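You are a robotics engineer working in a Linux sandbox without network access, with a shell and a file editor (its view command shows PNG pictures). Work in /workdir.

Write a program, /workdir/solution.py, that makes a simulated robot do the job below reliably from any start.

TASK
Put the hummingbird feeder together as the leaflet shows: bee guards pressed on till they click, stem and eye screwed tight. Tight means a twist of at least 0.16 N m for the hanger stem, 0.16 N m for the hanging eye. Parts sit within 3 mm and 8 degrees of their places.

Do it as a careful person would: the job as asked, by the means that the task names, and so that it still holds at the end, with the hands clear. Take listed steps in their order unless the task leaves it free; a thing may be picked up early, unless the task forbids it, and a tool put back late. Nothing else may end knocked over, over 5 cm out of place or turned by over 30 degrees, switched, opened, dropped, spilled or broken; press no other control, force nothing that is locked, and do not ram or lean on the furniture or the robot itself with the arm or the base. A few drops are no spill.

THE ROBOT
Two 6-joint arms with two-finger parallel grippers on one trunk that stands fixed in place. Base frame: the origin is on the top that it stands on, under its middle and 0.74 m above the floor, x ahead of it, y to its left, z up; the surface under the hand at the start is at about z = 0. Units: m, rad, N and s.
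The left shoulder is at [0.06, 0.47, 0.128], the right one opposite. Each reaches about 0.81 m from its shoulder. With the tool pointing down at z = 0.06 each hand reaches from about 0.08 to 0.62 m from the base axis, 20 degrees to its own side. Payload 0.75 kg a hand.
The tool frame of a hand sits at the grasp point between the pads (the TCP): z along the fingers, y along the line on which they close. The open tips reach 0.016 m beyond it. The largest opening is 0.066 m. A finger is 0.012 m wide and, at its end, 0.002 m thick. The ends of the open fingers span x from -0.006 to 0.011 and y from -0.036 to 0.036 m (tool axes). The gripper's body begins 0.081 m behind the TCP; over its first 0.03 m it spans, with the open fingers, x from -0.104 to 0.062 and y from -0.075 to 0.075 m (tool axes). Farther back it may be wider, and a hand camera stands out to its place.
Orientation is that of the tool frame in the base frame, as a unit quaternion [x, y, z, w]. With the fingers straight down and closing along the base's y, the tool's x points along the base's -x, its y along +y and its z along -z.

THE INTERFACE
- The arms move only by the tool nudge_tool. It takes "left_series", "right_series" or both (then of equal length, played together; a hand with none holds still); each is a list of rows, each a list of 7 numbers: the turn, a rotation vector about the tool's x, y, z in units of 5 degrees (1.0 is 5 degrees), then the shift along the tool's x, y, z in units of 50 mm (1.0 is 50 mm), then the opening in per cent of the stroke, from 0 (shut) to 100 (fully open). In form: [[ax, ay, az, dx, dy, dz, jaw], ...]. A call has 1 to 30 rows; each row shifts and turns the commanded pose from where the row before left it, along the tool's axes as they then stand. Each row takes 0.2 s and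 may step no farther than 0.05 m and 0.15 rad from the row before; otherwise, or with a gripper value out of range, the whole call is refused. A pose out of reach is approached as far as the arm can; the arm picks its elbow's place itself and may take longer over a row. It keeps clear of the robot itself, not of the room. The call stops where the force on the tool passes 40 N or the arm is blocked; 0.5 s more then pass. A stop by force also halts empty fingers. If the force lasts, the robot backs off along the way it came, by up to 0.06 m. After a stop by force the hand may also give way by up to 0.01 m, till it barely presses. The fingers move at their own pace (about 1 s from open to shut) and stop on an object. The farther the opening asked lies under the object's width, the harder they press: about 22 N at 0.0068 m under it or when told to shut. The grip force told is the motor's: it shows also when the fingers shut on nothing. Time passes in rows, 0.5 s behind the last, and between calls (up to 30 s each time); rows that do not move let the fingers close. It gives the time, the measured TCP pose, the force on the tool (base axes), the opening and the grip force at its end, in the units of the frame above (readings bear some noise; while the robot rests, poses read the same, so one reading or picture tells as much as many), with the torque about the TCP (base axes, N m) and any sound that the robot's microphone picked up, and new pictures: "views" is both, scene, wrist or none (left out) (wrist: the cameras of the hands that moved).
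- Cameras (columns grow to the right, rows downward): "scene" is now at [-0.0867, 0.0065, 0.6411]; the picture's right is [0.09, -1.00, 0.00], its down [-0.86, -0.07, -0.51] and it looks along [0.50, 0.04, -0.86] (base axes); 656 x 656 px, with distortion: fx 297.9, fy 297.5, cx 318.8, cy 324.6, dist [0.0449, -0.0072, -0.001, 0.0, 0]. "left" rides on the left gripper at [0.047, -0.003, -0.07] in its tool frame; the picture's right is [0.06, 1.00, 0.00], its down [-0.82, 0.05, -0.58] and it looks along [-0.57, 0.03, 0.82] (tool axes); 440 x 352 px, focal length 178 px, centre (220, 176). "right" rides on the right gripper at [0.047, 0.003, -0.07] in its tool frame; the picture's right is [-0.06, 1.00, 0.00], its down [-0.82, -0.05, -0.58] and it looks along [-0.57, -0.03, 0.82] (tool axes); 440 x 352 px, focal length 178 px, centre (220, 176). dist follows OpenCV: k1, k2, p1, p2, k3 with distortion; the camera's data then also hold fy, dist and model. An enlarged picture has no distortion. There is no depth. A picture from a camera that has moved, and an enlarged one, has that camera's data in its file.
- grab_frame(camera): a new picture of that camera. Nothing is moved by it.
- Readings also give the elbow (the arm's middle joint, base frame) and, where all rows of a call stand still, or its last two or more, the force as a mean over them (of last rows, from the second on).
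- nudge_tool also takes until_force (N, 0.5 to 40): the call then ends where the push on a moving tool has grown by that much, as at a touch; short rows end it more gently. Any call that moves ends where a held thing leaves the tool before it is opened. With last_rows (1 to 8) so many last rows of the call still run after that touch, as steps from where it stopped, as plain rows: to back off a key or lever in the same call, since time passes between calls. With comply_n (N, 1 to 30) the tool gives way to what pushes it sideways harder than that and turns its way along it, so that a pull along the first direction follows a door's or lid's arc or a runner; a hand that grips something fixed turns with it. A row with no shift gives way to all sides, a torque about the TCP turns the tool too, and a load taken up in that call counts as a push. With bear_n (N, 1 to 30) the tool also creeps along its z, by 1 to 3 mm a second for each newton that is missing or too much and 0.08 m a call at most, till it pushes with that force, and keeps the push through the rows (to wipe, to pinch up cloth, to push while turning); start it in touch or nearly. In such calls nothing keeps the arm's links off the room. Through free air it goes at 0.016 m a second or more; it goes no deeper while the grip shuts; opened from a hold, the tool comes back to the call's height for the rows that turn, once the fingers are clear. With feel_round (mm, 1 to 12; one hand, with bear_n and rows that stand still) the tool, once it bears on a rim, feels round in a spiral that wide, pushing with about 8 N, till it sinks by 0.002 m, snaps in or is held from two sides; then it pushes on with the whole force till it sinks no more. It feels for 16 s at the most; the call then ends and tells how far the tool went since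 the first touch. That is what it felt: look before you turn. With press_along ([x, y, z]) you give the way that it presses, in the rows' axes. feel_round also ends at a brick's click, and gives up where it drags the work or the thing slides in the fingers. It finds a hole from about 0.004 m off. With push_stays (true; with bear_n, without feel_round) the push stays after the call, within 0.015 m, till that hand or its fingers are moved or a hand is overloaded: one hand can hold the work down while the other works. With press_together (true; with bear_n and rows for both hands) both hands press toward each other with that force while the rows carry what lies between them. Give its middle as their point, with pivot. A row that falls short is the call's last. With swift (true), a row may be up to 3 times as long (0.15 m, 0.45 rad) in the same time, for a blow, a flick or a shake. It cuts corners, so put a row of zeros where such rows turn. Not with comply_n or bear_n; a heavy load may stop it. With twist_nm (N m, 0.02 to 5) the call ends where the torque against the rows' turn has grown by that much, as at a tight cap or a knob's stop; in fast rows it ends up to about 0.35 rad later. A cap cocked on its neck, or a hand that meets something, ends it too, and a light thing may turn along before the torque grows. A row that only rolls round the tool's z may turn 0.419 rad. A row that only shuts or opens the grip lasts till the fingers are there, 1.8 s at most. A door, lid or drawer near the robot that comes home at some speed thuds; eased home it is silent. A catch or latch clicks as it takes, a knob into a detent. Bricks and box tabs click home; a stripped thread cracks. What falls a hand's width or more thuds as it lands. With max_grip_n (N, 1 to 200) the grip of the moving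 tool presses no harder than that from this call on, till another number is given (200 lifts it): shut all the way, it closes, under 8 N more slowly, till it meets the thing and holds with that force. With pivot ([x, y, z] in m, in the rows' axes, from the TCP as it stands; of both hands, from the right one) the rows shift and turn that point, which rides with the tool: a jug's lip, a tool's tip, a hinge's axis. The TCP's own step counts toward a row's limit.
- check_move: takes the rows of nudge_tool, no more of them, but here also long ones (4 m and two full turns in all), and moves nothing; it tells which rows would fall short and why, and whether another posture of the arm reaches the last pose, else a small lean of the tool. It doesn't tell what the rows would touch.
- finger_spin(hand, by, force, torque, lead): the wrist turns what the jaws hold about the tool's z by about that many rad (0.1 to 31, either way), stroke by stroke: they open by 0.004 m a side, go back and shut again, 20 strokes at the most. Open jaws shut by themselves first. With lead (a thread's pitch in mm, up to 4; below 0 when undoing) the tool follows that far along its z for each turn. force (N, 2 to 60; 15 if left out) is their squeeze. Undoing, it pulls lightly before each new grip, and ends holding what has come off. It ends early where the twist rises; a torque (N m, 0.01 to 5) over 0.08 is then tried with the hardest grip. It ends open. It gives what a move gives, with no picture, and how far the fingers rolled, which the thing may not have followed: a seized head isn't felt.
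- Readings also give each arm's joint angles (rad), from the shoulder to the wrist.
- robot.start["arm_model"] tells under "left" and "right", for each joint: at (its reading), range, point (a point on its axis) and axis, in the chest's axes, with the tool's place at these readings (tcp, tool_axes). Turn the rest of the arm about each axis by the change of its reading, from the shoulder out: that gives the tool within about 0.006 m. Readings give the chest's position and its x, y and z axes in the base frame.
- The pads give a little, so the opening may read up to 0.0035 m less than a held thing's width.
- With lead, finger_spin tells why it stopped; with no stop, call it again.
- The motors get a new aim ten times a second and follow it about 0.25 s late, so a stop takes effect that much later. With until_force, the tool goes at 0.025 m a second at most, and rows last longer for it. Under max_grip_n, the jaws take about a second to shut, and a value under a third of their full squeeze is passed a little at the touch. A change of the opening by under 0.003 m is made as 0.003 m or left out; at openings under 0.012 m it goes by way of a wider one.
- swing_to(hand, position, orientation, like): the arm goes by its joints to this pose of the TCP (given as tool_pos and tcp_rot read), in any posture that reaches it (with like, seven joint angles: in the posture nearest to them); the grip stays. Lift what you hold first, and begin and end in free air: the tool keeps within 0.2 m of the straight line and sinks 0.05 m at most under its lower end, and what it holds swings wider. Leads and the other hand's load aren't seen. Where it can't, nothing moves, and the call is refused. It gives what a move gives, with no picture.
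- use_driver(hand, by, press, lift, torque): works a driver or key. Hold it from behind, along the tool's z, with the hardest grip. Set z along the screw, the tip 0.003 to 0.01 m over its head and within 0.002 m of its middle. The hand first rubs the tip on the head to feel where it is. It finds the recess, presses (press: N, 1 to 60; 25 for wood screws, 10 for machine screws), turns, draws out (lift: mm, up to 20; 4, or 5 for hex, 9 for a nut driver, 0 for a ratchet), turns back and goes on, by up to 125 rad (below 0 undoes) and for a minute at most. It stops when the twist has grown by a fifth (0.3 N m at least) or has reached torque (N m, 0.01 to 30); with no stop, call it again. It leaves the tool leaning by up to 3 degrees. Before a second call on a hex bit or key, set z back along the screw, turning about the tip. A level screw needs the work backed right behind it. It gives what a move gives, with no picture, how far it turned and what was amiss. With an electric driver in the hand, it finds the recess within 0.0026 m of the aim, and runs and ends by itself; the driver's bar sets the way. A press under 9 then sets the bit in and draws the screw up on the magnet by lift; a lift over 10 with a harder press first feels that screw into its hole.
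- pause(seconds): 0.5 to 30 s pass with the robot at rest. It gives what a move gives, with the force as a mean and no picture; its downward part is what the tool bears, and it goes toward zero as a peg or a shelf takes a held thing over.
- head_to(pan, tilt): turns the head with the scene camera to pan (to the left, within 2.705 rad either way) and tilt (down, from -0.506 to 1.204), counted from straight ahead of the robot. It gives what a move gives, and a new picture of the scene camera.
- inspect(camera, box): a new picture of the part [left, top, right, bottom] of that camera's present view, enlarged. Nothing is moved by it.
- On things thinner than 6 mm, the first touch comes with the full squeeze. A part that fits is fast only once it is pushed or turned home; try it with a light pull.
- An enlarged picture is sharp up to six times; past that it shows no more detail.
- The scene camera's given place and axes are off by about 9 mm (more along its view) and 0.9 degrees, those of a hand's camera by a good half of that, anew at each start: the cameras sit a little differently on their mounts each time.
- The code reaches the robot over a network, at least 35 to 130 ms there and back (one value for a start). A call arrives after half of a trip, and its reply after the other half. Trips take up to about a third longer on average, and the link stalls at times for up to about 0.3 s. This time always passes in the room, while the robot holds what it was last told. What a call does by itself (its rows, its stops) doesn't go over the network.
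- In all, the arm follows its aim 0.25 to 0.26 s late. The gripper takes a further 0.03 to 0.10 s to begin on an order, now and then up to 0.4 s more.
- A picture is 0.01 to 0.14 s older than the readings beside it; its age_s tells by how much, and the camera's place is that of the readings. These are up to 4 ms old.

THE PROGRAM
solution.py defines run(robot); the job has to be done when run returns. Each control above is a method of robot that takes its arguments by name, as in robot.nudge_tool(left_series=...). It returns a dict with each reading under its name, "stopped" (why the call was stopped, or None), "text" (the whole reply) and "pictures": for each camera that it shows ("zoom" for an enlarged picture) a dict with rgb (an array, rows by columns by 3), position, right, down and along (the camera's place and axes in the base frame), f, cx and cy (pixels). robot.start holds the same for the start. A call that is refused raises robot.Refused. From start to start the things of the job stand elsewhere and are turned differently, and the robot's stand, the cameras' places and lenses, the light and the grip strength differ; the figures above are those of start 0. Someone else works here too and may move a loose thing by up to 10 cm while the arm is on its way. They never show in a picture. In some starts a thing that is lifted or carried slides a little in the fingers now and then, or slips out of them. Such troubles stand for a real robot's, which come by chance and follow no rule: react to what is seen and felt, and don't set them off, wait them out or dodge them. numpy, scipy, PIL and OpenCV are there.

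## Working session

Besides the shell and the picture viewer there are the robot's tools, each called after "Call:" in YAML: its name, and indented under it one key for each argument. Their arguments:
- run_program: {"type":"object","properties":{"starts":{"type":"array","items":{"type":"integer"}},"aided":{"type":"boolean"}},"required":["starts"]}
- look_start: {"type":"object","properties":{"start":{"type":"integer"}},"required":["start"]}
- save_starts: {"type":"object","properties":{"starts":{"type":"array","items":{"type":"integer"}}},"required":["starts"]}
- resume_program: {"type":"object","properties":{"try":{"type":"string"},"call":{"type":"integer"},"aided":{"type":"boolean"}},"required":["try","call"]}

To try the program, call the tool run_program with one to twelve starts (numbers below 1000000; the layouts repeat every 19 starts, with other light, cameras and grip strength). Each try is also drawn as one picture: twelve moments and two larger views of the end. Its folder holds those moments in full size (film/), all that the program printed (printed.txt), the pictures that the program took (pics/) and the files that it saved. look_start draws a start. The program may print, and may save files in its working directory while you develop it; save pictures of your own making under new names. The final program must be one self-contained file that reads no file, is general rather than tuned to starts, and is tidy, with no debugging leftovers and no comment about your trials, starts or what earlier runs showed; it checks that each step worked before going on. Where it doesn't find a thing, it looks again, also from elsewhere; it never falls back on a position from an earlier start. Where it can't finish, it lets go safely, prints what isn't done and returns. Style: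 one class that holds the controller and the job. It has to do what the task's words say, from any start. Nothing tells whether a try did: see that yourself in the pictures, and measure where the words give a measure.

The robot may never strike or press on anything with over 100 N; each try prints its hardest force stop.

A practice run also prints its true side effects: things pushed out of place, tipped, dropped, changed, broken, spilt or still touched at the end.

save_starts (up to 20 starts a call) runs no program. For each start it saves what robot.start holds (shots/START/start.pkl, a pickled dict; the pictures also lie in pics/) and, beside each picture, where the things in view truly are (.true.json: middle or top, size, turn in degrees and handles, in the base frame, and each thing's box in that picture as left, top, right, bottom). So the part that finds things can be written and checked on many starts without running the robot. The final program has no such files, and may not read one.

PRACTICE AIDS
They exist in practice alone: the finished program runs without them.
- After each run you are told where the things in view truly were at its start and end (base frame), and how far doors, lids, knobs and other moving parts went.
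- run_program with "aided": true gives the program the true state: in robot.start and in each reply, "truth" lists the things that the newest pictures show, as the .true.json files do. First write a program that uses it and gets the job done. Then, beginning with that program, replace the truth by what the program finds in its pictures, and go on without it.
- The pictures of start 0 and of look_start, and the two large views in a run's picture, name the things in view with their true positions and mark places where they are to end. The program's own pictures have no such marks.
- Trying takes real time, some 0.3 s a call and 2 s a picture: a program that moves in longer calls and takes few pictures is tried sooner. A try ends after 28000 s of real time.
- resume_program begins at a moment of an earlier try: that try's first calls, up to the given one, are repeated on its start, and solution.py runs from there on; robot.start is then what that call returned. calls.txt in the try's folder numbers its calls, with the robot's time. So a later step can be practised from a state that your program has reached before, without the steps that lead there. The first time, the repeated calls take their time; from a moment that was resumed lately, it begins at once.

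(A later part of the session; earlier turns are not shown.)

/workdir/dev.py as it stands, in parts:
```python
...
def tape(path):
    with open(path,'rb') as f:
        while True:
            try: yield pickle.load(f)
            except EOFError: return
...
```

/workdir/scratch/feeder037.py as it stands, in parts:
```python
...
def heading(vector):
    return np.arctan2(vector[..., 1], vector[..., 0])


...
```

View /workdir/runs/037_start202/film.png

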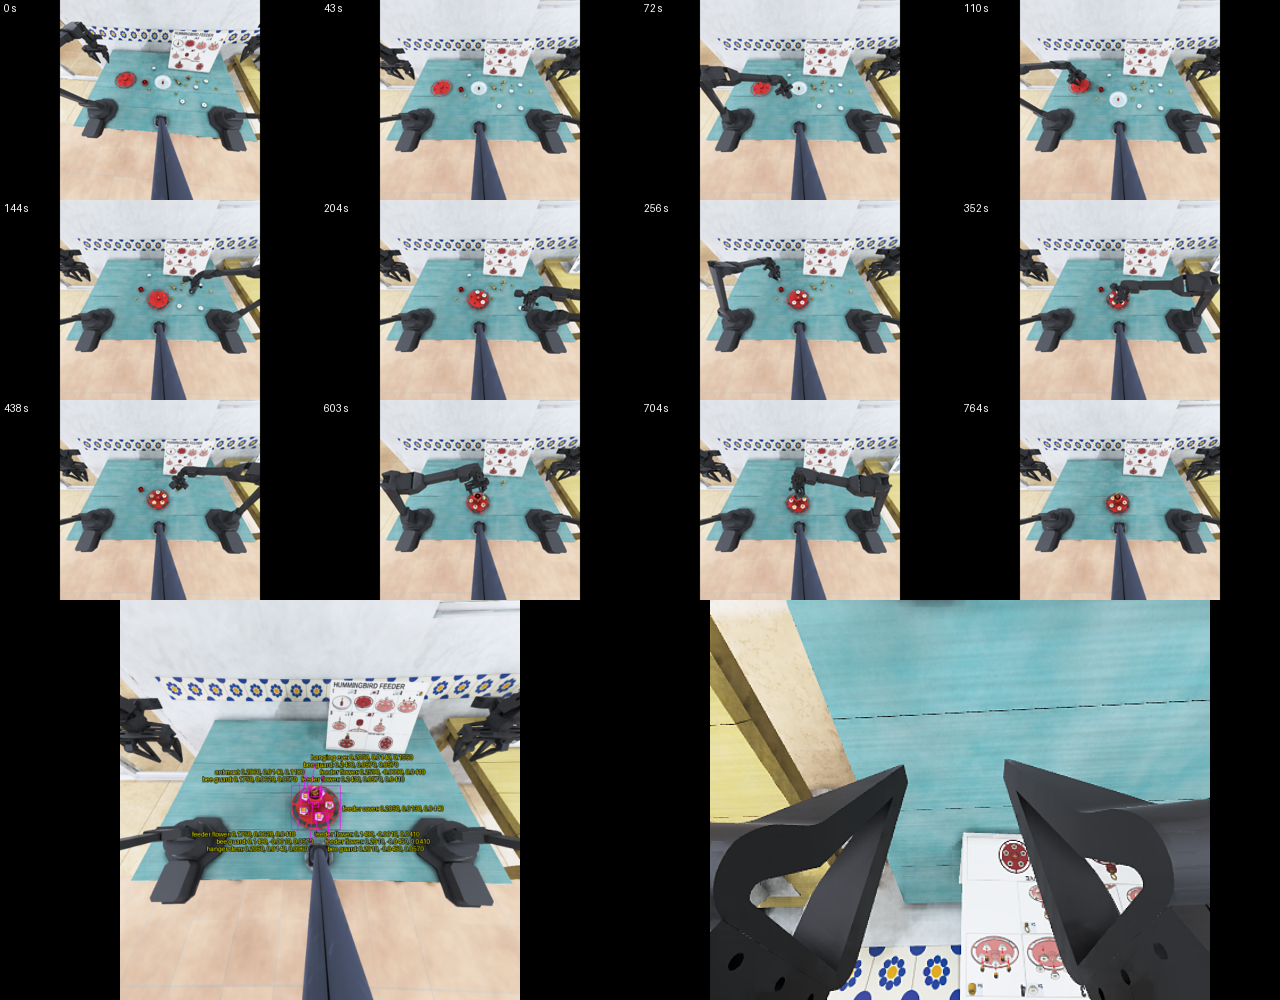

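```bash
cd /workdir && cat dev.py dev_solution.py mk.sh; ls runs/037_start202 | head; ls runs | tail -60 | tr '\n' ' '; cat audit.py
```

```text
import sys,os,pickle,time,traceback,numpy as np,cv2
sys.path.insert(0,'/workdir')
import feeder as F
from feeder import *
np.set_printoptions(precision=2,suppress=True,linewidth=200)
cv2.setNumThreads(1)
NAMES={'feeder dish':'dish','feeder cover':'cover','feeder flower':'flower','ant moat':'moat','bee guard':'guard','hanger stem':'stem','hanging eye':'eye'}
OUT=[None]
def say(*a):
    if OUT[0] is None: OUT[0]=open('dev.txt','w')
    print(*a,file=OUT[0],flush=True)
class Tap:
    def __init__(s,robot,n=0):
        s.r=robot; s.start=robot.start; s.Refused=robot.Refused; s.n=n; s.last=dict(robot.start)
        s.f=open('tape.pkl','wb'); pickle.dump(('start',{},dict(robot.start),n),s.f)
    def __getattr__(s,name):
        def call(**kw):
            s.n+=1
            try: r=getattr(s.r,name)(**kw)
            except s.Refused as e:
                pickle.dump((name,kw,str(e),s.n),s.f); say(s.n,'REFUSED',name,e); raise
            pickle.dump((name,kw,dict(r),s.n),s.f); s.f.flush(); s.last.update(r); s.reply=r
            return r
        return call
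def tape(path):
    with open(path,'rb') as f:
        while True:
            try: yield pickle.load(f)
            except EOFError: return
class End(BaseException): pass
class Replay:
    class Refused(Exception): pass
    def __init__(s,folder,n=0):
        s.it=tape(folder+'/tape.pkl'); _,_,s.start,s.n=next(s.it); s.last=dict(s.start)
        while s.n<n:
            _,_,r,s.n=next(s.it)
            if isinstance(r,dict): s.last.update(r)
    def __getattr__(s,name):
        def call(**kw):
            try: nm,k,r,s.n=next(s.it)
            except StopIteration: raise End('tape over')
            if nm!=name: raise End(f'diverged at {s.n}: {name} vs {nm}')
            if isinstance(r,str): raise s.Refused(r)
            s.last.update(r); s.reply=r; return r
        return call
def overlay(f,view,part,T0=None,scale=2):
    im=cv2.resize(np.clip(view.image,0,255).astype(np.uint8),None,fx=scale,fy=scale,interpolation=cv2.INTER_CUBIC) if not hasattr(view,'drawn') else view.drawn
    hid=f.hidden(view,part)
    for T,c in ((T0,(255,0,255)),(f.relation(part,view.camera)[0],(0,0,255))):
        if T is None: continue
        _,at,n,_=outline(view,part.shape,T,hid)
        for p in (at+0.5)*scale-0.5: cv2.circle(im,tuple(np.round(p*8).astype(int)),5,c,-1,cv2.LINE_AA,3)
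    if len(at):
        off,ok=find_edges(view,at,n,part.shape.colour,2.5)
        for p in ((at+n*off[:,None])[ok]+0.5)*scale-0.5: cv2.circle(im,tuple(np.round(p*8).astype(int)),4,(0,255,0),-1,cv2.LINE_AA,3)
    view.drawn=im; return im
LASTFIT=[None]
_fit=F.fit_outline
def fit_(*a): LASTFIT[0]=r=_fit(*a); return r
F.fit_outline=fit_
class Dev(Feeder):
    DRAW=None; VERB=1
    def tag(s): return f'[{s.robot.n} {s.robot.last.get("time",0):.0f}s]'
    def nm(s,p): return p.kind+str([x.columns for x in s.parts].index(p.columns))
    def true(s,part):
        T=[t for t in s.robot.last.get('truth',[]) if NAMES.get(t['name'])==part.kind]
        if not T: return None
        return min(T,key=lambda t:np.linalg.norm(t['centre']-s.place(part)))
    def observe(s,view,part,*a,**k):
        T0=s.relation(part,view.camera)[0]; LASTFIT[0]=None
        r=super().observe(view,part,*a,**k); f=LASTFIT[0]
        T1,J=s.relation(part,view.camera); d=gap(T0,T1); t=s.true(part)
        if r is not None or s.VERB>1:
            say(s.tag(),'  obs',view.camera.name,'z%.1f'%(view.f/view.camera.f),s.nm(part),r,'share %.2f/%d'%(f.share,f.total) if f else '','d',d[:3]*1000,np.round(d[3:]/DEG,1),*(('err',np.round((s.place(part)-t['centre'])*1000,1),'tilt',t['tilt']) if t else ()))
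        if s.DRAW and s.DRAW(s.robot.n,r): cv2.imwrite(f'/workdir/v/o{s.robot.n:04d}.png',overlay(s,view,part,T0)[...,::-1])
        return r
    def tint(s,view,part):
        r=super().tint(view,part)
        if part.parent is not None or r is None or r<0.45: say(s.tag(),'  tint',view.camera.name,s.nm(part),part.fitted,r if r is None else round(float(r),2))
        return r
    def grip(s,arm,part,*a):
        try: return super().grip(arm,part,*a)
        finally: say(s.tag(),'  grip',s.nm(part),'w %.1f'%(arm.width*1000),'N',s.robot.last[arm.side+'_grip_force'])
    def follow(s,arm,goals):
        super().follow(arm,goals)
        e=(forward(arm.side,arm.q)-forward(arm.side,goals[-1]))[:3,3]*1000
        if s.VERB>0: say(s.tag(),'  go',arm.side[0],len(goals),np.round(s.pose(arm.tool)[:3,3]*1000).astype(int),'e',np.round(e,1),'dq',np.round((arm.q-goals[-1])*1000).astype(int),'F',s.robot.last.get(arm.side+'_contact_force'))
    def enter(s,arm,part,*a):
        n=s.robot.n; r=super().enter(arm,part,*a)
        say(s.tag(),'enter',s.nm(part),r,'off',s.off_seat(part)[:3,3]*1000,'entry',KINDS[part.kind].entry,'calls',s.robot.n-n); return r
    def stroke(s,arm,p,end,stride,twist):
        q=arm.q[5]; r=super().stroke(arm,p,end,stride,twist)
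        say(s.tag(),'roll %.2f -> %.2f of %.2f'%(q,arm.q[5],end),r[0],'along %.0f'%(r[1]/DEG),'twist',twist); return r
    def track_feeder(s,*a):
        b=s.cover.T; r=super().track_feeder(*a)
        say(s.tag(),'track %.1f %.1f'%(gap(b,s.cover.T)[5]/DEG,apart(b[:3,3],s.cover.T[:3,3])*1000),*[(k,t['centre'],t['yaw'],t['tilt']) for k in ('cover','stem','eye') for t in s.robot.last.get('truth',[]) if NAMES.get(t['name'])==k and t['centre'][2]>0.04]); return r
    def attempt(s,action,*a):
        s.save(action.__name__+' '+str(s.next_kind())); return super().attempt(action,*a)
    def look_around(s,arm):
        r=super().look_around(arm); say(s.tag(),'look_around',r); return r
    def free_hands(s):
        say(s.tag(),'FREE HANDS'); return super().free_hands()
    def recognise(s,view,part):
        s.merits=[]
        try: return super().recognise(view,part)
        finally:
            t=s.true(part); say(s.tag(),'  recog',s.nm(part),' '.join(s.merits),'now',posture(part.kind,part.T),'true',t and t['tilt']); s.merits=None
    def measure(s,view,part,*a):
        f=super().measure(view,part,*a)
        if getattr(s,'merits',None) is not None: s.merits.append('%d:%s'%(posture(part.kind,part.T),f and '%.2f/%.0f'%(f.share,f.surprise)))
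        return f
    def let_go(s,arm,*a):
        p=s.load(arm)
        if p: say(s.tag(),'let_go',s.nm(p),'at',s.pose(p)[:3,3]*1000,'lean %.1f'%(lean(s.pose(p))/DEG),'w',arm.width,'F',s.robot.last.get(arm.side+'_contact_force'))
        return super().let_go(arm,*a)
    def take_readings(s,r):
        extra={k:v for k,v in r.items() if not k.startswith(('left','right','chest','head')) and k not in('time','text','stopped','pictures','truth')}
        extra.pop('stops so far',0)
        if extra: say(s.tag(),'  EXTRA',extra)
        if 'out of reach' in r['text']: say(s.tag(),'  REACH',r['text'][-250:])
        return super().take_readings(r)
    def save(s,label=''):
        pickle.dump({k:v for k,v in s.__dict__.items() if k!='robot'},open(f'ck{s.robot.n}.pkl','wb')); say(s.tag(),'CHECKPOINT',label)
def show(s,x):
    if isinstance(x,Record): return x.side if getattr(x,'side',None) else s.nm(x) if hasattr(x,'kind') else '.'
    if isinstance(x,np.ndarray) and x.shape==(4,4): return '%s/%.0f'%(np.round(x[:3,3]*1000).astype(int),lean(x)/DEG)
    if isinstance(x,dict): return '{..}'
    return str(x)[:60]
def trace(name):
    if not hasattr(Feeder,name): return
    def f(s,*a,**k):
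        say(s.tag(),name,*[show(s,x) for x in a]); t=time.process_time()
        try: r=getattr(super(Dev,s),name)(*a,**k)
        except Exception as e:
            if not hasattr(e,'told'): e.told=1; say(s.tag(),name,'RAISED',repr(e),'' if type(e) is RuntimeError else traceback.format_exc())
            raise
        if r is not True and r is not None: say(s.tag(),name,'->',show(s,r),'w',[round(a.width*1000,1) for a in s.arms])
        return r
    setattr(Dev,name,f)
for n in 'advance take_stock survey calibrate pick relay put_down fetch set_dish fit screw_tight steady press_home slide_feeder withdraw finish'.split(): trace(n)
def make(robot,ck=None):
    if ck:
        s=Dev.__new__(Dev); s.__dict__.update(pickle.load(open(ck,'rb'))); n=int(os.path.basename(ck)[2:-4])
        s.robot=Tap(robot,n) if not isinstance(robot,Replay) else robot
        return s
    return Dev(Tap(robot) if not isinstance(robot,Replay) else robot)
def calib(s):
    for a in s.arms:
        sd=np.sqrt(np.diag(s.P))*1000
        say(a.side,'bias',a.bias*1000,'sd',sd[a.columns][:6],'base',a.base*1000,'mount',a.camera.T[:3,3]*1000,'sd',sd[a.camera.columns][:3])

def rest(s):
    try: s.assemble()
    except Exception as e: print('Giving up',e)
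    s.finish()

def begin(s):
    for a in s.arms: s.take_command(a)
    s.attempt(lambda:None)
def drop(s,part,tilt,h):
    spots,costs=s.free_spots(part); chart=s.chart(part)
    for _,arm,grasp in s.choices(part,STAND_UP_TILTS,chart):
        r=s.berth(arm,part,inverse(grasp)@s.pose(part),(spots+[0,0,h],costs),tilt,chart)
        if r is None: continue
        s.pick(arm,part,grasp)
        s.travel(arm,rise(0.03)@r@inverse(part.T),s.chart()); s.glide(arm,r@inverse(part.T))
        s.assume(part,None,resting(part.kind,s.place(part)*[1,1,0],0),np.zeros(6)); at=s.place(part)
        s.let_go(arm,STROKE); s.withdraw(arm); s.forget(part); s.survey(); t=s.true(part)
        say(s.tag(),'DROPPED',part.kind,tilt,h,'at',at*1000,'->',t['centre'],t['tilt'],'seen',posture(part.kind,part.T))
        return
    say('NO DROP',part.kind,tilt,h)
def scramble(s,plan):
    for kind,drops in plan.items():
        for part,(tilt,h) in zip([p for p in s.parts if p.kind==kind],drops):
            try: drop(s,part,tilt,h)
            except Exception as e:
                say('DROP FAILED',repr(e)); s.attempt(lambda:(s.free_hands(),s.survey()))
import sys; sys.path.insert(0,'/workdir')
from dev import *
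def run(robot):
    F.TRIES=6; make(robot).build()
#!/bin/sh
cd /workdir && cat src/[a-f]_*.py > feeder.py && python3 -c "import feeder"
calls.txt
film
film.png
pics
printed.txt
solution.py
030_start47 030_start48 031_start10 031_start27 031_start37 031_start40 031_start41 031_start44 031_start45 031_start47 031_start50 031_start51 031_start54 031_start55 032_start100 032_start101 032_start102 032_start103 032_start104 032_start105 032_start106 032_start107 032_start108 032_start109 032_start110 032_start111 033_start104 034_start104 034_start60 034_start61 034_start62 035_start60 035_start61 035_start62 035_start63 035_start64 035_start65 035_start66 035_start67 035_start68 035_start69 036_start60 036_start61 036_start62 036_start65 036_start66 036_start67 036_start68 037_start200 037_start201 037_start202 037_start203 037_start204 037_start205 037_start206 037_start207 037_start208 037_start209 037_start210 037_start211 from dev import *
import glob,re,collections
for run in sorted(glob.glob(f'runs/{sys.argv[1]}_*')):
    sounds=collections.Counter(); tw=[]; last=None; truth={}
    for name,kw,r,n in tape(run+'/tape.pkl'):
        if not isinstance(r,dict): continue
        for w in str(r.get('heard','')).replace(',',' ').split(): sounds[w]+=1
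        T={NAMES.get(t['name']):t for t in r.get('truth',[])}
        if kw.get('twist_nm',0)>0.1:
            side='left' if 'left_series' in kw else 'right'
            k='eye' if r[side+'_tool_pos'][2]>0.11 else 'stem'
            rel=lambda T:(T[k]['yaw']-T['cover' if k=='stem' else 'stem']['yaw']) if T else 0
            try: d=(rel(T)-rel(last)+180)%360-180
            except KeyError: d=np.nan
            m=re.search(r'([\d.]+) N m',r['stopped'] or '')
            tw.append('%s %s Tz%.2f d%.0f'%(k,'STOP' if r['stopped'] else 'no',r[side+'_ft_torque'][2],d))
            txt=r['stopped']
        if T: last=T; truth=r['truth']
    print(run[5:],dict(sounds),'maxtilt',max([t['tilt'] for t in truth if t['name'] in NAMES],default=None),' | '.join(tw))
print(txt)
```

```bash
cd /workdir && sed -n 330,510p runs/037_start202/calls.txt | cut -c1-170
```

```text
330 498.8 s swing_to
331 498.9 s grab_frame
332 500.2 s nudge_tool
333 501.4 s nudge_tool
334 503.6 s nudge_tool
335 507.7 s nudge_tool
336 508.8 s head_to
337 508.9 s inspect
338 509.2 s inspect
339 514.8 s nudge_tool
340 514.9 s inspect
341 517.0 s nudge_tool
342 518.2 s nudge_tool
343 522.6 s nudge_tool
344 524.6 s nudge_tool
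345 526.0 s nudge_tool
346 526.8 s nudge_tool
347 526.9 s grab_frame
348 527.9 s nudge_tool
349 528.9 s nudge_tool
350 530.2 s nudge_tool
351 541.2 s nudge_tool
352 541.3 s grab_frame
353 542.6 s nudge_tool
354 544.0 s nudge_tool
355 545.0 s nudge_tool
356 546.0 s nudge_tool
357 546.8 s nudge_tool
358 547.7 s nudge_tool
359 548.5 s swing_to
360 549.2 s swing_to
361 549.3 s grab_frame
362 550.6 s nudge_tool
363 551.4 s nudge_tool
364 552.4 s nudge_tool
365 553.4 s nudge_tool
366 554.6 s nudge_tool
367 559.8 s nudge_tool
368 560.6 s swing_to
369 561.4 s swing_to
370 561.5 s grab_frame
371 562.8 s nudge_tool
372 564.4 s nudge_tool
373 564.5 s grab_frame
374 566.8 s nudge_tool
375 571.4 s nudge_tool
376 573.2 s nudge_tool
377 573.3 s inspect
378 575.8 s nudge_tool
379 576.8 s nudge_tool
380 578.2 s nudge_tool
381 580.6 s nudge_tool
382 581.8 s nudge_tool
383 583.4 s nudge_tool
384 583.5 s grab_frame
385 586.3 s nudge_tool
386 586.4 s inspect
387 588.2 s nudge_tool
388 589.7 s nudge_tool
389 589.8 s inspect
390 591.4 s nudge_tool
391 594.9 s nudge_tool
392 595.0 s inspect
393 595.2 s inspect
394 595.3 s inspect
395 596.7 s nudge_tool
396 598.1 s nudge_tool
397 599.9 s nudge_tool
398 601.1 s nudge_tool
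399 602.7 s nudge_tool
400 602.8 s grab_frame
401 607.2 s nudge_tool
402 612.9 s nudge_tool
403 613.0 s inspect
404 615.0 s nudge_tool
405 616.0 s nudge_tool
406 617.2 s nudge_tool
407 617.3 s inspect
408 618.9 s nudge_tool
409 625.6 s nudge_tool
410 628.5 s nudge_tool
411 628.6 s inspect
412 630.2 s nudge_tool
413 631.6 s nudge_tool
414 632.8 s nudge_tool
415 634.6 s nudge_tool
416 639.8 s nudge_tool
417 639.8 s inspect
418 642.0 s nudge_tool
419 643.0 s nudge_tool
420 644.0 s nudge_tool
421 645.1 s nudge_tool
422 645.2 s inspect
423 646.9 s nudge_tool
424 653.7 s nudge_tool
425 656.0 s nudge_tool
426 656.1 s inspect
427 656.4 s inspect
428 656.6 s inspect
429 658.2 s nudge_tool
430 659.2 s nudge_tool
431 660.6 s nudge_tool
432 661.4 s nudge_tool
433 667.0 s nudge_tool
434 667.1 s inspect
435 668.4 s nudge_tool
436 670.1 s nudge_tool
437 670.2 s grab_frame
438 671.5 s nudge_tool
439 671.6 s inspect
440 673.5 s nudge_tool
441 673.6 s inspect
442 675.9 s nudge_tool
443 676.8 s nudge_tool
444 678.2 s nudge_tool
445 679.0 s nudge_tool
446 682.1 s nudge_tool
447 682.2 s inspect
448 683.4 s nudge_tool
449 683.5 s inspect
450 685.8 s nudge_tool
451 686.7 s nudge_tool
452 688.1 s nudge_tool
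453 688.9 s nudge_tool
454 692.9 s nudge_tool
455 693.0 s inspect
456 694.3 s nudge_tool
457 694.4 s inspect
458 696.6 s nudge_tool
459 697.6 s nudge_tool
460 698.8 s nudge_tool
461 699.6 s nudge_tool
462 702.4 s nudge_tool
463 702.5 s inspect
464 703.8 s nudge_tool
465 703.9 s inspect
466 706.1 s nudge_tool
467 707.1 s nudge_tool
468 708.3 s nudge_tool
469 709.1 s nudge_tool
470 711.9 s nudge_tool
471 712.0 s inspect
472 713.3 s nudge_tool
473 713.4 s inspect
474 715.6 s nudge_tool
475 717.0 s nudge_tool
476 718.0 s nudge_tool
477 719.1 s nudge_tool
478 719.9 s nudge_tool
479 722.7 s nudge_tool
480 723.5 s swing_to
481 724.2 s swing_to
482 724.3 s inspect
483 725.6 s nudge_tool
484 728.6 s nudge_tool
485 732.4 s nudge_tool
486 734.4 s nudge_tool
487 735.8 s nudge_tool
488 736.5 s nudge_tool
489 736.6 s inspect
490 736.8 s inspect
491 738.3 s nudge_tool
492 739.2 s nudge_tool
493 740.3 s nudge_tool
494 741.7 s nudge_tool
495 747.6 s nudge_tool
496 748.4 s swing_to
497 749.2 s swing_to
498 749.3 s inspect
499 750.6 s nudge_tool
500 752.2 s nudge_tool
501 752.3 s inspect
502 754.2 s nudge_tool
503 758.2 s nudge_tool
504 762.5 s nudge_tool
505 763.6 s head_to
506 763.7 s inspect
507 764.0 s inspect
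```

```bash
cd /workdir && cat > spin.py <<'EOF'
from dev import *
import glob,re
for pat in sys.argv[1:]:
  for run in sorted(glob.glob(f'runs/{pat}*')):
    if not os.path.exists(run+'/tape.pkl'): continue
    log=[l for l in open(run+'/dev.txt') if re.match(r'\[\d+ \d+s\] (advance|fit|screw_tight|steady|withdraw|slide_feeder|press_home|FREE|roll|finish)',l)]
    ns=[int(l[1:].split()[0]) for l in log]
    last={}; out=[]
    for name,kw,r,n in tape(run+'/tape.pkl'):
        if not isinstance(r,dict) or 'truth' not in r: continue
        cov=[t for t in r['truth'] if t['name']=='feeder cover' and 0.04<t['centre'][2]<0.047]
        if not cov: continue
        c=cov[0]
        for t in r['truth']:
            if t['name']=='feeder flower' and 0.038<t['centre'][2]<0.045:
                d=np.array(t['centre'])-c['centre']
                k=int(round((np.degrees(heading(d))-c['yaw'])/72))%5
                s=(t['yaw']-c['yaw']+36)%72-36
                if abs(s-last.get(k,(0,0))[0])>3:
                    n0=last.get(k,(0,0))[1]
                    out.append('   peg %d: %.0f -> %.0f between calls %d..%d (%s)'%(k,last.get(k,(0,0))[0],s,n0,n,'; '.join(l.split('] ')[1].strip()[:28] for l,m in zip(log,ns) if n0-8<=m<=n)[-150:]))
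                last[k]=(s,n)
    print(run[5:],[round(v[0]) for k,v in sorted(last.items())]); print('\n'.join(out)) if out else 0
EOF
python3 spin.py 029 030 031 034 036 2>&1 | cut -c1-240
```

```text
029_start10 [1, -1, 0]
029_start21 [2, 1, -1, -1, -1]
029_start27 [1, 0, 0, 0]
029_start28 [0, -18, 1, -19, 1]
   peg 1: 1 -> -18 between calls 361..362 (roll -2.55 -> -2.50 of -0.15)
   peg 3: 0 -> -19 between calls 518..519 (roll -1.47 -> -1.43 of 2.75 )
029_start30 [-1, 0, 0, -1, 2]
029_start33 [-2, -2, -3, 0, -1]
   peg 3: 1 -> 29 between calls 212..213 (advance)
   peg 3: 29 -> 1 between calls 213..213 (advance)
   peg 3: 1 -> 29 between calls 213..214 (advance)
   peg 3: 29 -> 1 between calls 214..214 ()
029_start34 [-1, 0, 0, 0, 1]
029_start37 [1, 6, -1, 8, 1]
   peg 1: 1 -> 7 between calls 883..884 (withdraw left; screw_tight stem12)
029_start38 [-1, 0, 0, -2, -2]
029_start39 [-1, 0, 0, 2, -3]
029_start42 [2, 0, 1, 1, 2]
029_start43 [1, -2, -1, -1, 0]
   peg 0: 1 -> -8 between calls 221..221 (advance; fit right flower4)
   peg 0: -8 -> 1 between calls 221..222 (advance; fit right flower4)
030_start37 []
030_start38 []
030_start39 []
030_start44 []
030_start45 []
030_start46 []
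030_start47 []
030_start48 []
031_start10 [-1, 0, 3, -1, 0]
   peg 4: 0 -> -8 between calls 190..191 (advance)
   peg 4: -8 -> 0 between calls 191..191 (advance)
   peg 4: 0 -> -32 between calls 206..207 (fit right flower3)
   peg 4: -32 -> 0 between calls 207..207 (fit right flower3)
031_start27 [2, 1, 0, -1, -1]
   peg 4: 0 -> -16 between calls 158..159 (advance; fit right flower3)
   peg 4: -16 -> 0 between calls 159..159 (advance; fit right flower3)
031_start37 [-1, 0, -1, 0, -1]
031_start40 [0, 0, -1, -1, 1]
   peg 4: 1 -> 25 between calls 205..206 (fit left flower2)
   peg 4: 25 -> 1 between calls 206..206 (fit left flower2)
031_start41 [0, 1, -2, -2, -1]
031_start44 [1, -1, 1, 1, -2]
031_start45 [2, 0, 0, 0, 0]
031_start47 [0, 0, 1, 0, 2]
031_start50 [-1, 1, 0, 0, 1]
031_start51 [1, -1, 0, 0, -1]
031_start54 [-1, 0, 0, -1, -2]
031_start55 [-1, 2, -2, 0, -2]
034_start104 [0, -1, -1, 0, 1]
034_start60 [1, 1, -1, -2, 0]
034_start61 [-1, -1, 2, -1, -2]
034_start62 [-1, -1, 1, 1, -1]
036_start60 []
036_start61 [-1]
036_start62 [0]
036_start65 [0]
036_start66 [-1]
036_start67 [2]
036_start68 [0]
```

```bash
cd /workdir && cp dev_solution.py solution.py && sed -i 's/F.TRIES=6; //' solution.py && cat solution.py
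```

```text
import sys; sys.path.insert(0,'/workdir')
from dev import *
def run(robot):
    make(robot).build()
```

Call:
run_program:
  starts: [202,210]
  aided: true

```text
start 202: the program ran to its end; ended at 776 s after 516 calls; force stops 0; side effects: none; picture: runs/038_start202/film.png
truly, at the start (base frame, m): feeder dish middle [0.372, 0.002, 0.032], turned -87.0 degrees; feeder cover middle [0.392, 0.373, 0.014], turned 134.0 degrees; feeder flower middle [0.186, -0.172, 0.008], turned 58.0 degrees; feeder flower middle [0.343, -0.305, 0.008], turned -41.0 degrees; feeder flower middle [0.167, -0.347, 0.008], turned 135.0 degrees; feeder flower middle [0.554, 0.107, 0.008], turned 37.0 degrees; feeder flower middle [0.416, -0.405, 0.008], turned 171.0 degrees; ant moat middle [0.362, 0.176, 0.012], turned 17.0 degrees; bee guard middle [0.342, -0.484, 0.008], turned 166.0 degrees; bee guard middle [0.262, -0.12, 0.008], turned 22.0 degrees; bee guard middle [0.295, 0.126, 0.008], turned -169.0 degrees; bee guard middle [0.363, -0.216, 0.008], turned -50.0 degrees; bee guard middle [0.418, -0.33, 0.008], turned 18.0 degrees; hanger stem middle [0.406, -0.135, 0.01], turned 35.0 degrees; hanging eye middle [0.449, -0.248, 0.008], turned -120.0 degrees; hummingbird feeder leaflet middle [0.651, -0.261, 0.133], turned -96.0 degrees
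truly, at the end (base frame, m): feeder cover middle [0.206, 0.022, 0.044], turned -85.0 degrees; feeder flower middle [0.148, 0.017, 0.041], turned -14.0 degrees; feeder flower middle [0.183, 0.075, 0.041], turned -156.0 degrees; feeder flower middle [0.25, 0.06, 0.041], turned -84.0 degrees; feeder flower middle [0.255, -0.008, 0.041], turned 60.0 degrees; feeder flower middle [0.193, -0.035, 0.041], turned 131.0 degrees; ant moat middle [0.206, 0.024, 0.118], turned -11.0 degrees; bee guard middle [0.148, 0.017, 0.057], turned 163.0 degrees; bee guard middle [0.184, 0.076, 0.057], turned -108.0 degrees; bee guard middle [0.25, 0.06, 0.057], turned 128.0 degrees; bee guard middle [0.193, -0.034, 0.057], turned -39.0 degrees; bee guard middle [0.256, -0.008, 0.057], turned 59.0 degrees; hanger stem middle [0.205, 0.023, 0.096], turned -135.0 degrees; hanging eye middle [0.205, 0.023, 0.155], turned 180.0 degrees
The feeder is put together.

start 210: the program ran to its end; ended at 846 s after 568 calls; force stops 0; side effects: none; picture: runs/038_start210/film.png
truly, at the start (base frame, m): feeder dish middle [0.484, 0.037, 0.032], turned -90.0 degrees; feeder cover middle [0.356, 0.422, 0.014], turned 1.0 degrees; feeder flower middle [0.282, -0.17, 0.008], turned -166.0 degrees; feeder flower middle [0.427, -0.309, 0.008], turned 108.0 degrees; feeder flower middle [0.283, 0.084, 0.008], turned -64.0 degrees; feeder flower middle [0.251, -0.324, 0.008], turned 144.0 degrees; feeder flower middle [0.491, -0.223, 0.008], turned -78.0 degrees; ant moat middle [0.338, -0.096, 0.012], turned 157.0 degrees; bee guard middle [0.406, -0.129, 0.008], turned -11.0 degrees; bee guard middle [0.268, -0.231, 0.008], turned 26.0 degrees; bee guard middle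 [0.23, 0.112, 0.008], turned -17.0 degrees; bee guard middle [0.478, -0.173, 0.008], turned -83.0 degrees; bee guard middle [0.343, -0.257, 0.008], turned -151.0 degrees; hanger stem middle [0.318, 0.213, 0.01], turned -101.0 degrees; hanging eye middle [0.324, -0.001, 0.008], turned 37.0 degrees; hummingbird feeder leaflet middle [0.704, -0.09, 0.133], turned -91.0 degrees
truly, at the end (base frame, m): feeder cover middle [0.228, -0.005, 0.044], turned -35.0 degrees; feeder flower middle [0.195, -0.052, 0.041], turned 177.0 degrees; feeder flower middle [0.282, 0.014, 0.041], turned -177.0 degrees; feeder flower middle [0.226, 0.053, 0.041], turned -178.0 degrees; feeder flower middle [0.173, 0.012, 0.041], turned 109.0 degrees; feeder flower middle [0.263, -0.051, 0.041], turned -36.0 degrees; ant moat middle [0.227, -0.004, 0.118], turned 136.0 degrees; bee guard middle [0.172, 0.012, 0.057], turned -131.0 degrees; bee guard middle [0.263, -0.052, 0.057], turned 140.0 degrees; bee guard middle [0.282, 0.014, 0.057], turned -125.0 degrees; bee guard middle [0.194, -0.053, 0.057], turned -168.0 degrees; bee guard middle [0.226, 0.053, 0.057], turned 71.0 degrees; hanger stem middle [0.227, -0.005, 0.096], turned 8.0 degrees; hanging eye middle [0.227, -0.005, 0.155], turned 173.0 degrees
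Setback: the stem has slipped out of the fingers
The feeder is put together.
```

```bash
cd /workdir && cp feeder.py solution.py; python3 spin.py 038 | cut -c1-240; grep -n -E "^\[(34[5-9]|35[0-9]|36[0-9]|37[0-2]) " runs/029_start28/dev.txt | cut -c1-220; cat mont.py; ls runs/037_start210/pics | tail -90 | tr '\n' ' '
```

```text
038_start202 [0, 1, 1, 1, -1]
038_start210 [-1, 2, 1, 0, -4]
501:[345 523s]   grip stem12 w 25.1 N 26.0
502:[347 533s]   obs left z1.0 cover1 True share 0.88/546 d [ 2.48 -3.98 -0.1 ] [ 0.  -0.  -6.6] err [-3.9  1.6 -0.5] tilt 0
503:[347 533s] track -6.6 4.6 ('cover', [0.27, 0.009, 0.044], -151.0, 0) ('stem', [0.27, 0.009, 0.096], 34.0, 0)
504:[348 534s] roll -2.74 -> -1.25 of -0.15 False along 7 twist 0.23
505:[350 537s]   go l 1 [267  12  75] e [0.8 0.1 1.4] dq [ 0 -3  1  5 -2 -9] F [-0.1, 0.2, 0.6]
506:[351 538s]   go l 1 [266  11  73] e [ 0.  -0.5  1.7] dq [ 1 -4  1 -3 -3  3] F [-0.7, 1.0, 0.4]
507:[352 539s]   grip stem12 w 25.4 N 25.7
508:[354 541s]   EXTRA {'stopped in row 2 (left hand)': 'the torque grew by the amount asked; the commanded pose is now the measured one'}
509:[357 542s]   obs left z1.0 cover1 True share 0.85/601 d [ 1.04 -0.95  0.05] [-0.  -0.   4.8] err [-3.6  1.7  0.5] tilt 0
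510:[357 542s] track 4.8 1.4 ('cover', [0.269, 0.009, 0.043], -146.0, 0) ('stem', [0.269, 0.009, 0.096], 50.0, 0)
511:[358 544s] roll -2.55 -> -2.50 of -0.15 True along 5 twist 0.07
512:[360 546s]   go l 1 [266  12  73] e [ 0.4 -0.   0.1] dq [ 0 -1  1  1 -2  1] F [1.0, -1.1, -0.5]
513:[361 547s]   grip stem12 w 23.6 N 26.0
514:[362 553s]   EXTRA {'stopped in row 18 (left hand)': 'the torque grew by the amount asked; the commanded pose is now the measured one'}
515:[365 555s]   obs left z1.0 cover1 True share 0.84/530 d [ 1.9  -2.06  0.3 ] [ -0.1   0.  -35.9] err [-4.   2.  -0.3] tilt 0
516:[365 555s] track -35.9 2.8 ('cover', [0.276, 0.013, 0.044], 178.0, 0) ('stem', [0.276, 0.014, 0.096], 14.0, 0)
517:[366 556s] roll -2.51 -> -1.72 of -0.15 True along 36 twist 0.23
518:[366 556s] withdraw right
519:[367 558s]   go r 4 [259 -85  79] e [1.3 1.  3.3] dq [ 0 -5 -3  2 -1 -3] F [1.6, 1.6, -1.6]
520:[368 558s]   obs left z1.0 cover1 True share 0.92/628 d [-0.    0.1  -0.09] [-0.   0.  -0.1] err [-4.1  2.1 -0.4] tilt 0
521:[368 558s] track -0.1 0.1 ('cover', [0.276, 0.013, 0.044], 178.0, 0) ('stem', [0.276, 0.013, 0.096], 14.0, 0)
522:[368 558s] withdraw left
523:[369 560s]   go l 7 [268  17 176] e [-0.2 -0.1  0.3] dq [ 0  5 -9  0 10  0] F [-0.6, -0.1, -1.8]
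524:[369 560s] CHECKPOINT f moat
525:[369 560s] advance
526:[369 560s] slide_feeder [array([0.23, 0.  , 0.  ])]
527:[370 565s]   go r 19 [ 279 -470  248] e [-0.6 -0.2 -2. ] dq [-2  1  6  1 -1 -2] F [-0.9, 0.8, -1.7]
528:[371 567s]   go l 5 [273  16 172] e [0.6 0.6 0.3] dq [ 3  0 -1 -5  2  1] F [-1.6, 3.2, -0.9]
529:[372 567s]   obs left z1.5 cover1 True share 0.94/1082 d [0.06 0.14 0.3 ] [0.  0.  0.2] err [-4.   2.2 -0.3] tilt 0
530:[372 567s] track 0.2 0.1 ('cover', [0.276, 0.013, 0.044], 178.0, 0) ('stem', [0.276, 0.013, 0.096], 14.0, 0)
import sys,cv2,numpy as np
run=sys.argv[1]; ims=[]
for n in sys.argv[2:]:
    import glob
    p=glob.glob(f'runs/{run}/pics/{int(n):03d}_*.png')[0]
    im=cv2.resize(cv2.imread(p),(440,352),interpolation=cv2.INTER_AREA); cv2.putText(im,p.split('/')[-1],(4,14),0,0.5,(255,0,255),1); ims.append(im)
while len(ims)%3: ims.append(ims[0]*0)
cv2.imwrite('v/a.png',np.vstack([np.hstack(ims[i:i+3]) for i in range(0,len(ims),3)]))
422_left.json 422_left.png 430_left.json 430_left.png 437_left.json 437_left.png 440_left.json 440_left.png 445_zoom.json 445_zoom.png 451_left.json 451_left.png 454_zoom.json 454_zoom.png 457_zoom.json 457_zoom.png 460_zoom.json 460_zoom.png 461_zoom.json 461_zoom.png 462_zoom.json 462_zoom.png 471_right.json 471_right.png 473_zoom.json 473_zoom.png 477_scene.json 477_scene.png 478_zoom.json 478_zoom.png 479_zoom.json 479_zoom.png 481_zoom.json 481_zoom.png 485_zoom.json 485_zoom.png 489_zoom.json 489_zoom.png 490_zoom.json 490_zoom.png 491_zoom.json 491_zoom.png 499_zoom.json 499_zoom.png 503_right.json 503_right.png 505_zoom.json 505_zoom.png 507_zoom.json 507_zoom.png 513_zoom.json 513_zoom.png 515_zoom.json 515_zoom.png 521_zoom.json 521_zoom.png 523_zoom.json 523_zoom.png 529_zoom.json 529_zoom.png 531_zoom.json 531_zoom.png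 538_zoom.json 538_zoom.png 540_zoom.json 540_zoom.png 550_zoom.json 550_zoom.png 557_zoom.json 557_zoom.png 558_zoom.json 558_zoom.png 563_zoom.json 563_zoom.png 565_zoom.json 565_zoom.png 576_zoom.json 576_zoom.png 578_zoom.json 578_zoom.png 588_zoom.json 588_zoom.png 591_zoom.json 591_zoom.png 596_scene.json 596_scene.png 597_zoom.json 597_zoom.png 598_zoom.json 598_zoom.png 
```

```bash
cd /workdir && ls runs/037_start210/pics/*.png | sed 's/.*\///' | tr '\n' ' ' | cut -c1200-; echo; sed -n 355,550p runs/037_start210/calls.txt | awk '{printf "%s:%s:%s ", $1,$2,substr($4,1,5)}'
```

```text
 357_zoom.png 363_zoom.png 367_zoom.png 370_zoom.png 377_zoom.png 381_left.png 385_left.png 386_zoom.png 393_left.png 396_left.png 398_zoom.png 406_left.png 413_left.png 422_left.png 430_left.png 437_left.png 440_left.png 445_zoom.png 451_left.png 454_zoom.png 457_zoom.png 460_zoom.png 461_zoom.png 462_zoom.png 471_right.png 473_zoom.png 477_scene.png 478_zoom.png 479_zoom.png 481_zoom.png 485_zoom.png 489_zoom.png 490_zoom.png 491_zoom.png 499_zoom.png 503_right.png 505_zoom.png 507_zoom.png 513_zoom.png 515_zoom.png 521_zoom.png 523_zoom.png 529_zoom.png 531_zoom.png 538_zoom.png 540_zoom.png 550_zoom.png 557_zoom.png 558_zoom.png 563_zoom.png 565_zoom.png 576_zoom.png 578_zoom.png 588_zoom.png 591_zoom.png 596_scene.png 597_zoom.png 598_zoom.png 

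355:508.5:nudge 356:508.6:grab_ 357:510.6:nudge 358:510.7:inspe 359:512.8:nudge 360:515.7:nudge 361:516.6:nudge 362:518.0:nudge 363:518.8:nudge 364:523.5:nudge 365:523.6:grab_ 366:524.9:nudge 367:528.1:nudge 368:529.0:nudge 369:530.2:nudge 370:531.0:nudge 371:535.1:nudge 372:535.1:grab_ 373:536.4:nudge 374:539.5:nudge 375:540.5:nudge 376:541.7:nudge 377:542.4:nudge 378:547.4:nudge 379:548.2:swing 380:548.9:swing 381:549.0:grab_ 382:550.3:nudge 383:551.9:nudge 384:555.6:nudge 385:557.6:nudge 386:558.9:nudge 387:559.7:nudge 388:559.7:grab_ 389:560.6:nudge 390:561.5:nudge 391:562.5:nudge 392:569.9:nudge 393:570.7:swing 394:571.5:swing 395:571.5:grab_ 396:572.8:nudge 397:574.4:nudge 398:574.4:grab_ 399:576.7:nudge 400:580.6:nudge 401:582.9:nudge 402:583.0:inspe 403:585.2:nudge 404:586.6:nudge 405:588.5:nudge 406:589.7:nudge 407:591.7:nudge 408:591.7:grab_ 409:596.2:nudge 410:599.5:nudge 411:599.5:inspe 412:601.3:nudge 413:603.0:nudge 414:603.0:inspe 415:604.6:nudge 416:608.0:nudge 417:608.0:inspe 418:608.2:inspe 419:608.2:inspe 420:609.6:nudge 421:610.6:nudge 422:611.5:nudge 423:612.9:nudge 424:614.6:nudge 425:615.8:nudge 426:617.4:nudge 427:617.4:grab_ 428:621.1:nudge 429:621.1:inspe 430:622.4:nudge 431:624.0:nudge 432:627.1:nudge 433:628.2:head_ 434:628.2:inspe 435:628.5:inspe 436:632.7:nudge 437:632.8:inspe 438:635.0:nudge 439:635.9:nudge 440:637.1:nudge 441:637.1:inspe 442:638.7:nudge 443:645.4:nudge 444:648.3:nudge 445:648.4:inspe 446:648.6:inspe 447:648.7:inspe 448:650.2:nudge 449:651.6:nudge 450:652.5:nudge 451:653.5:nudge 452:654.9:nudge 453:655.6:nudge 454:659.7:nudge 455:659.7:inspe 456:661.0:nudge 457:662.8:nudge 458:662.8:grab_ 459:663.9:nudge 460:664.0:inspe 461:665.8:nudge 462:665.9:inspe 463:668.1:nudge 464:669.1:nudge 465:670.4:nudge 466:671.2:nudge 467:674.9:nudge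 468:675.0:inspe 469:676.2:nudge 470:676.3:inspe 471:678.5:nudge 472:679.5:nudge 473:680.6:nudge 474:681.6:nudge 475:685.1:nudge 476:685.2:inspe 477:686.4:nudge 478:686.5:inspe 479:688.9:nudge 480:689.9:nudge 481:691.0:nudge 482:691.8:nudge 483:695.5:nudge 484:695.6:inspe 485:696.8:nudge 486:696.9:inspe 487:699.1:nudge 488:700.0:nudge 489:701.2:nudge 490:702.1:nudge 491:706.1:nudge 492:706.1:inspe 493:707.4:nudge 494:707.5:inspe 495:709.7:nudge 496:711.0:nudge 497:712.0:nudge 498:713.0:nudge 499:714.3:nudge 500:715.1:nudge 501:718.1:nudge 502:718.9:swing 503:719.7:swing 504:719.7:inspe 505:721.0:nudge 506:724.0:nudge 507:727.9:nudge 508:729.8:nudge 509:731.3:nudge 510:732.0:nudge 511:732.1:inspe 512:732.2:inspe 513:733.8:nudge 514:735.0:nudge 515:745.2:nudge 516:745.4:inspe 517:746.7:nudge 518:746.7:inspe 519:747.8:nudge 520:748.7:nudge 521:749.7:nudge 522:750.6:nudge 523:751.6:nudge 524:752.9:nudge 525:753.7:nudge 526:754.5:nudge 527:755.3:swing 528:756.1:swing 529:756.1:inspe 530:757.4:nudge 531:757.4:inspe 532:758.2:nudge 533:759.2:nudge 534:760.2:nudge 535:761.1:nudge 536:762.1:nudge 537:763.2:nudge 538:771.4:nudge 539:772.1:swing 540:772.9:swing 541:773.0:inspe 542:774.2:nudge 543:775.8:nudge 544:775.9:inspe 545:777.8:nudge 546:781.7:nudge 547:785.7:nudge 548:786.8:head_ 549:786.9:inspe 550:787.0:inspe 
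```

```bash
cd /workdir && python3 - <<'EOF'
import re,glob
for run in sorted(glob.glob('runs/03[148]_*')):
    try: L=open(run+'/dev.txt').read().splitlines()
    except: continue
    print(run[5:], [re.sub(r'.*-> \S+ of \S+ ','',l).replace('twist ','') for l in L if '] roll' in l and 'twist 0.07' not in l])
EOF
```

```text
031_start10 ['True along 2 0.23', 'True along 5 0.23']
031_start27 ['True along 12 0.23', 'True along 7 0.23']
031_start37 ['True along 7 0.23', 'True along 3 0.23']
031_start40 ['True along 6 0.23', 'True along 26 0.23']
031_start41 ['True along 1 0.23', 'True along 2 0.23']
031_start44 ['True along 7 0.23', 'True along 2 0.23']
031_start45 ['True along 3 0.23', 'True along 1 0.23']
031_start47 ['True along 8 0.23', 'True along 4 0.23']
031_start50 ['True along 10 0.23', 'True along 0 0.23']
031_start51 ['True along 4 0.23', 'True along 6 0.23']
031_start54 ['True along 13 0.23', 'True along 1 0.23']
031_start55 ['True along 17 0.23', 'True along 11 0.23']
034_start104 ['True along 0 0.23', 'True along 4 0.23']
034_start60 ['True along 19 0.23', 'True along 1 0.23']
034_start61 ['True along 1 0.23', 'True along 1 0.23']
034_start62 ['True along 12 0.23', 'True along 0 0.23']
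038_start202 ['True along 9 0.23', 'True along 0 0.23']
038_start210 ['True along 16 0.23', 'True along 0 0.23']
```

```bash
cd /workdir && python3 mont.py 037_start210 430 437 440 531 538 540 550 557 563 576 588 598
```

```text
(no output)
```

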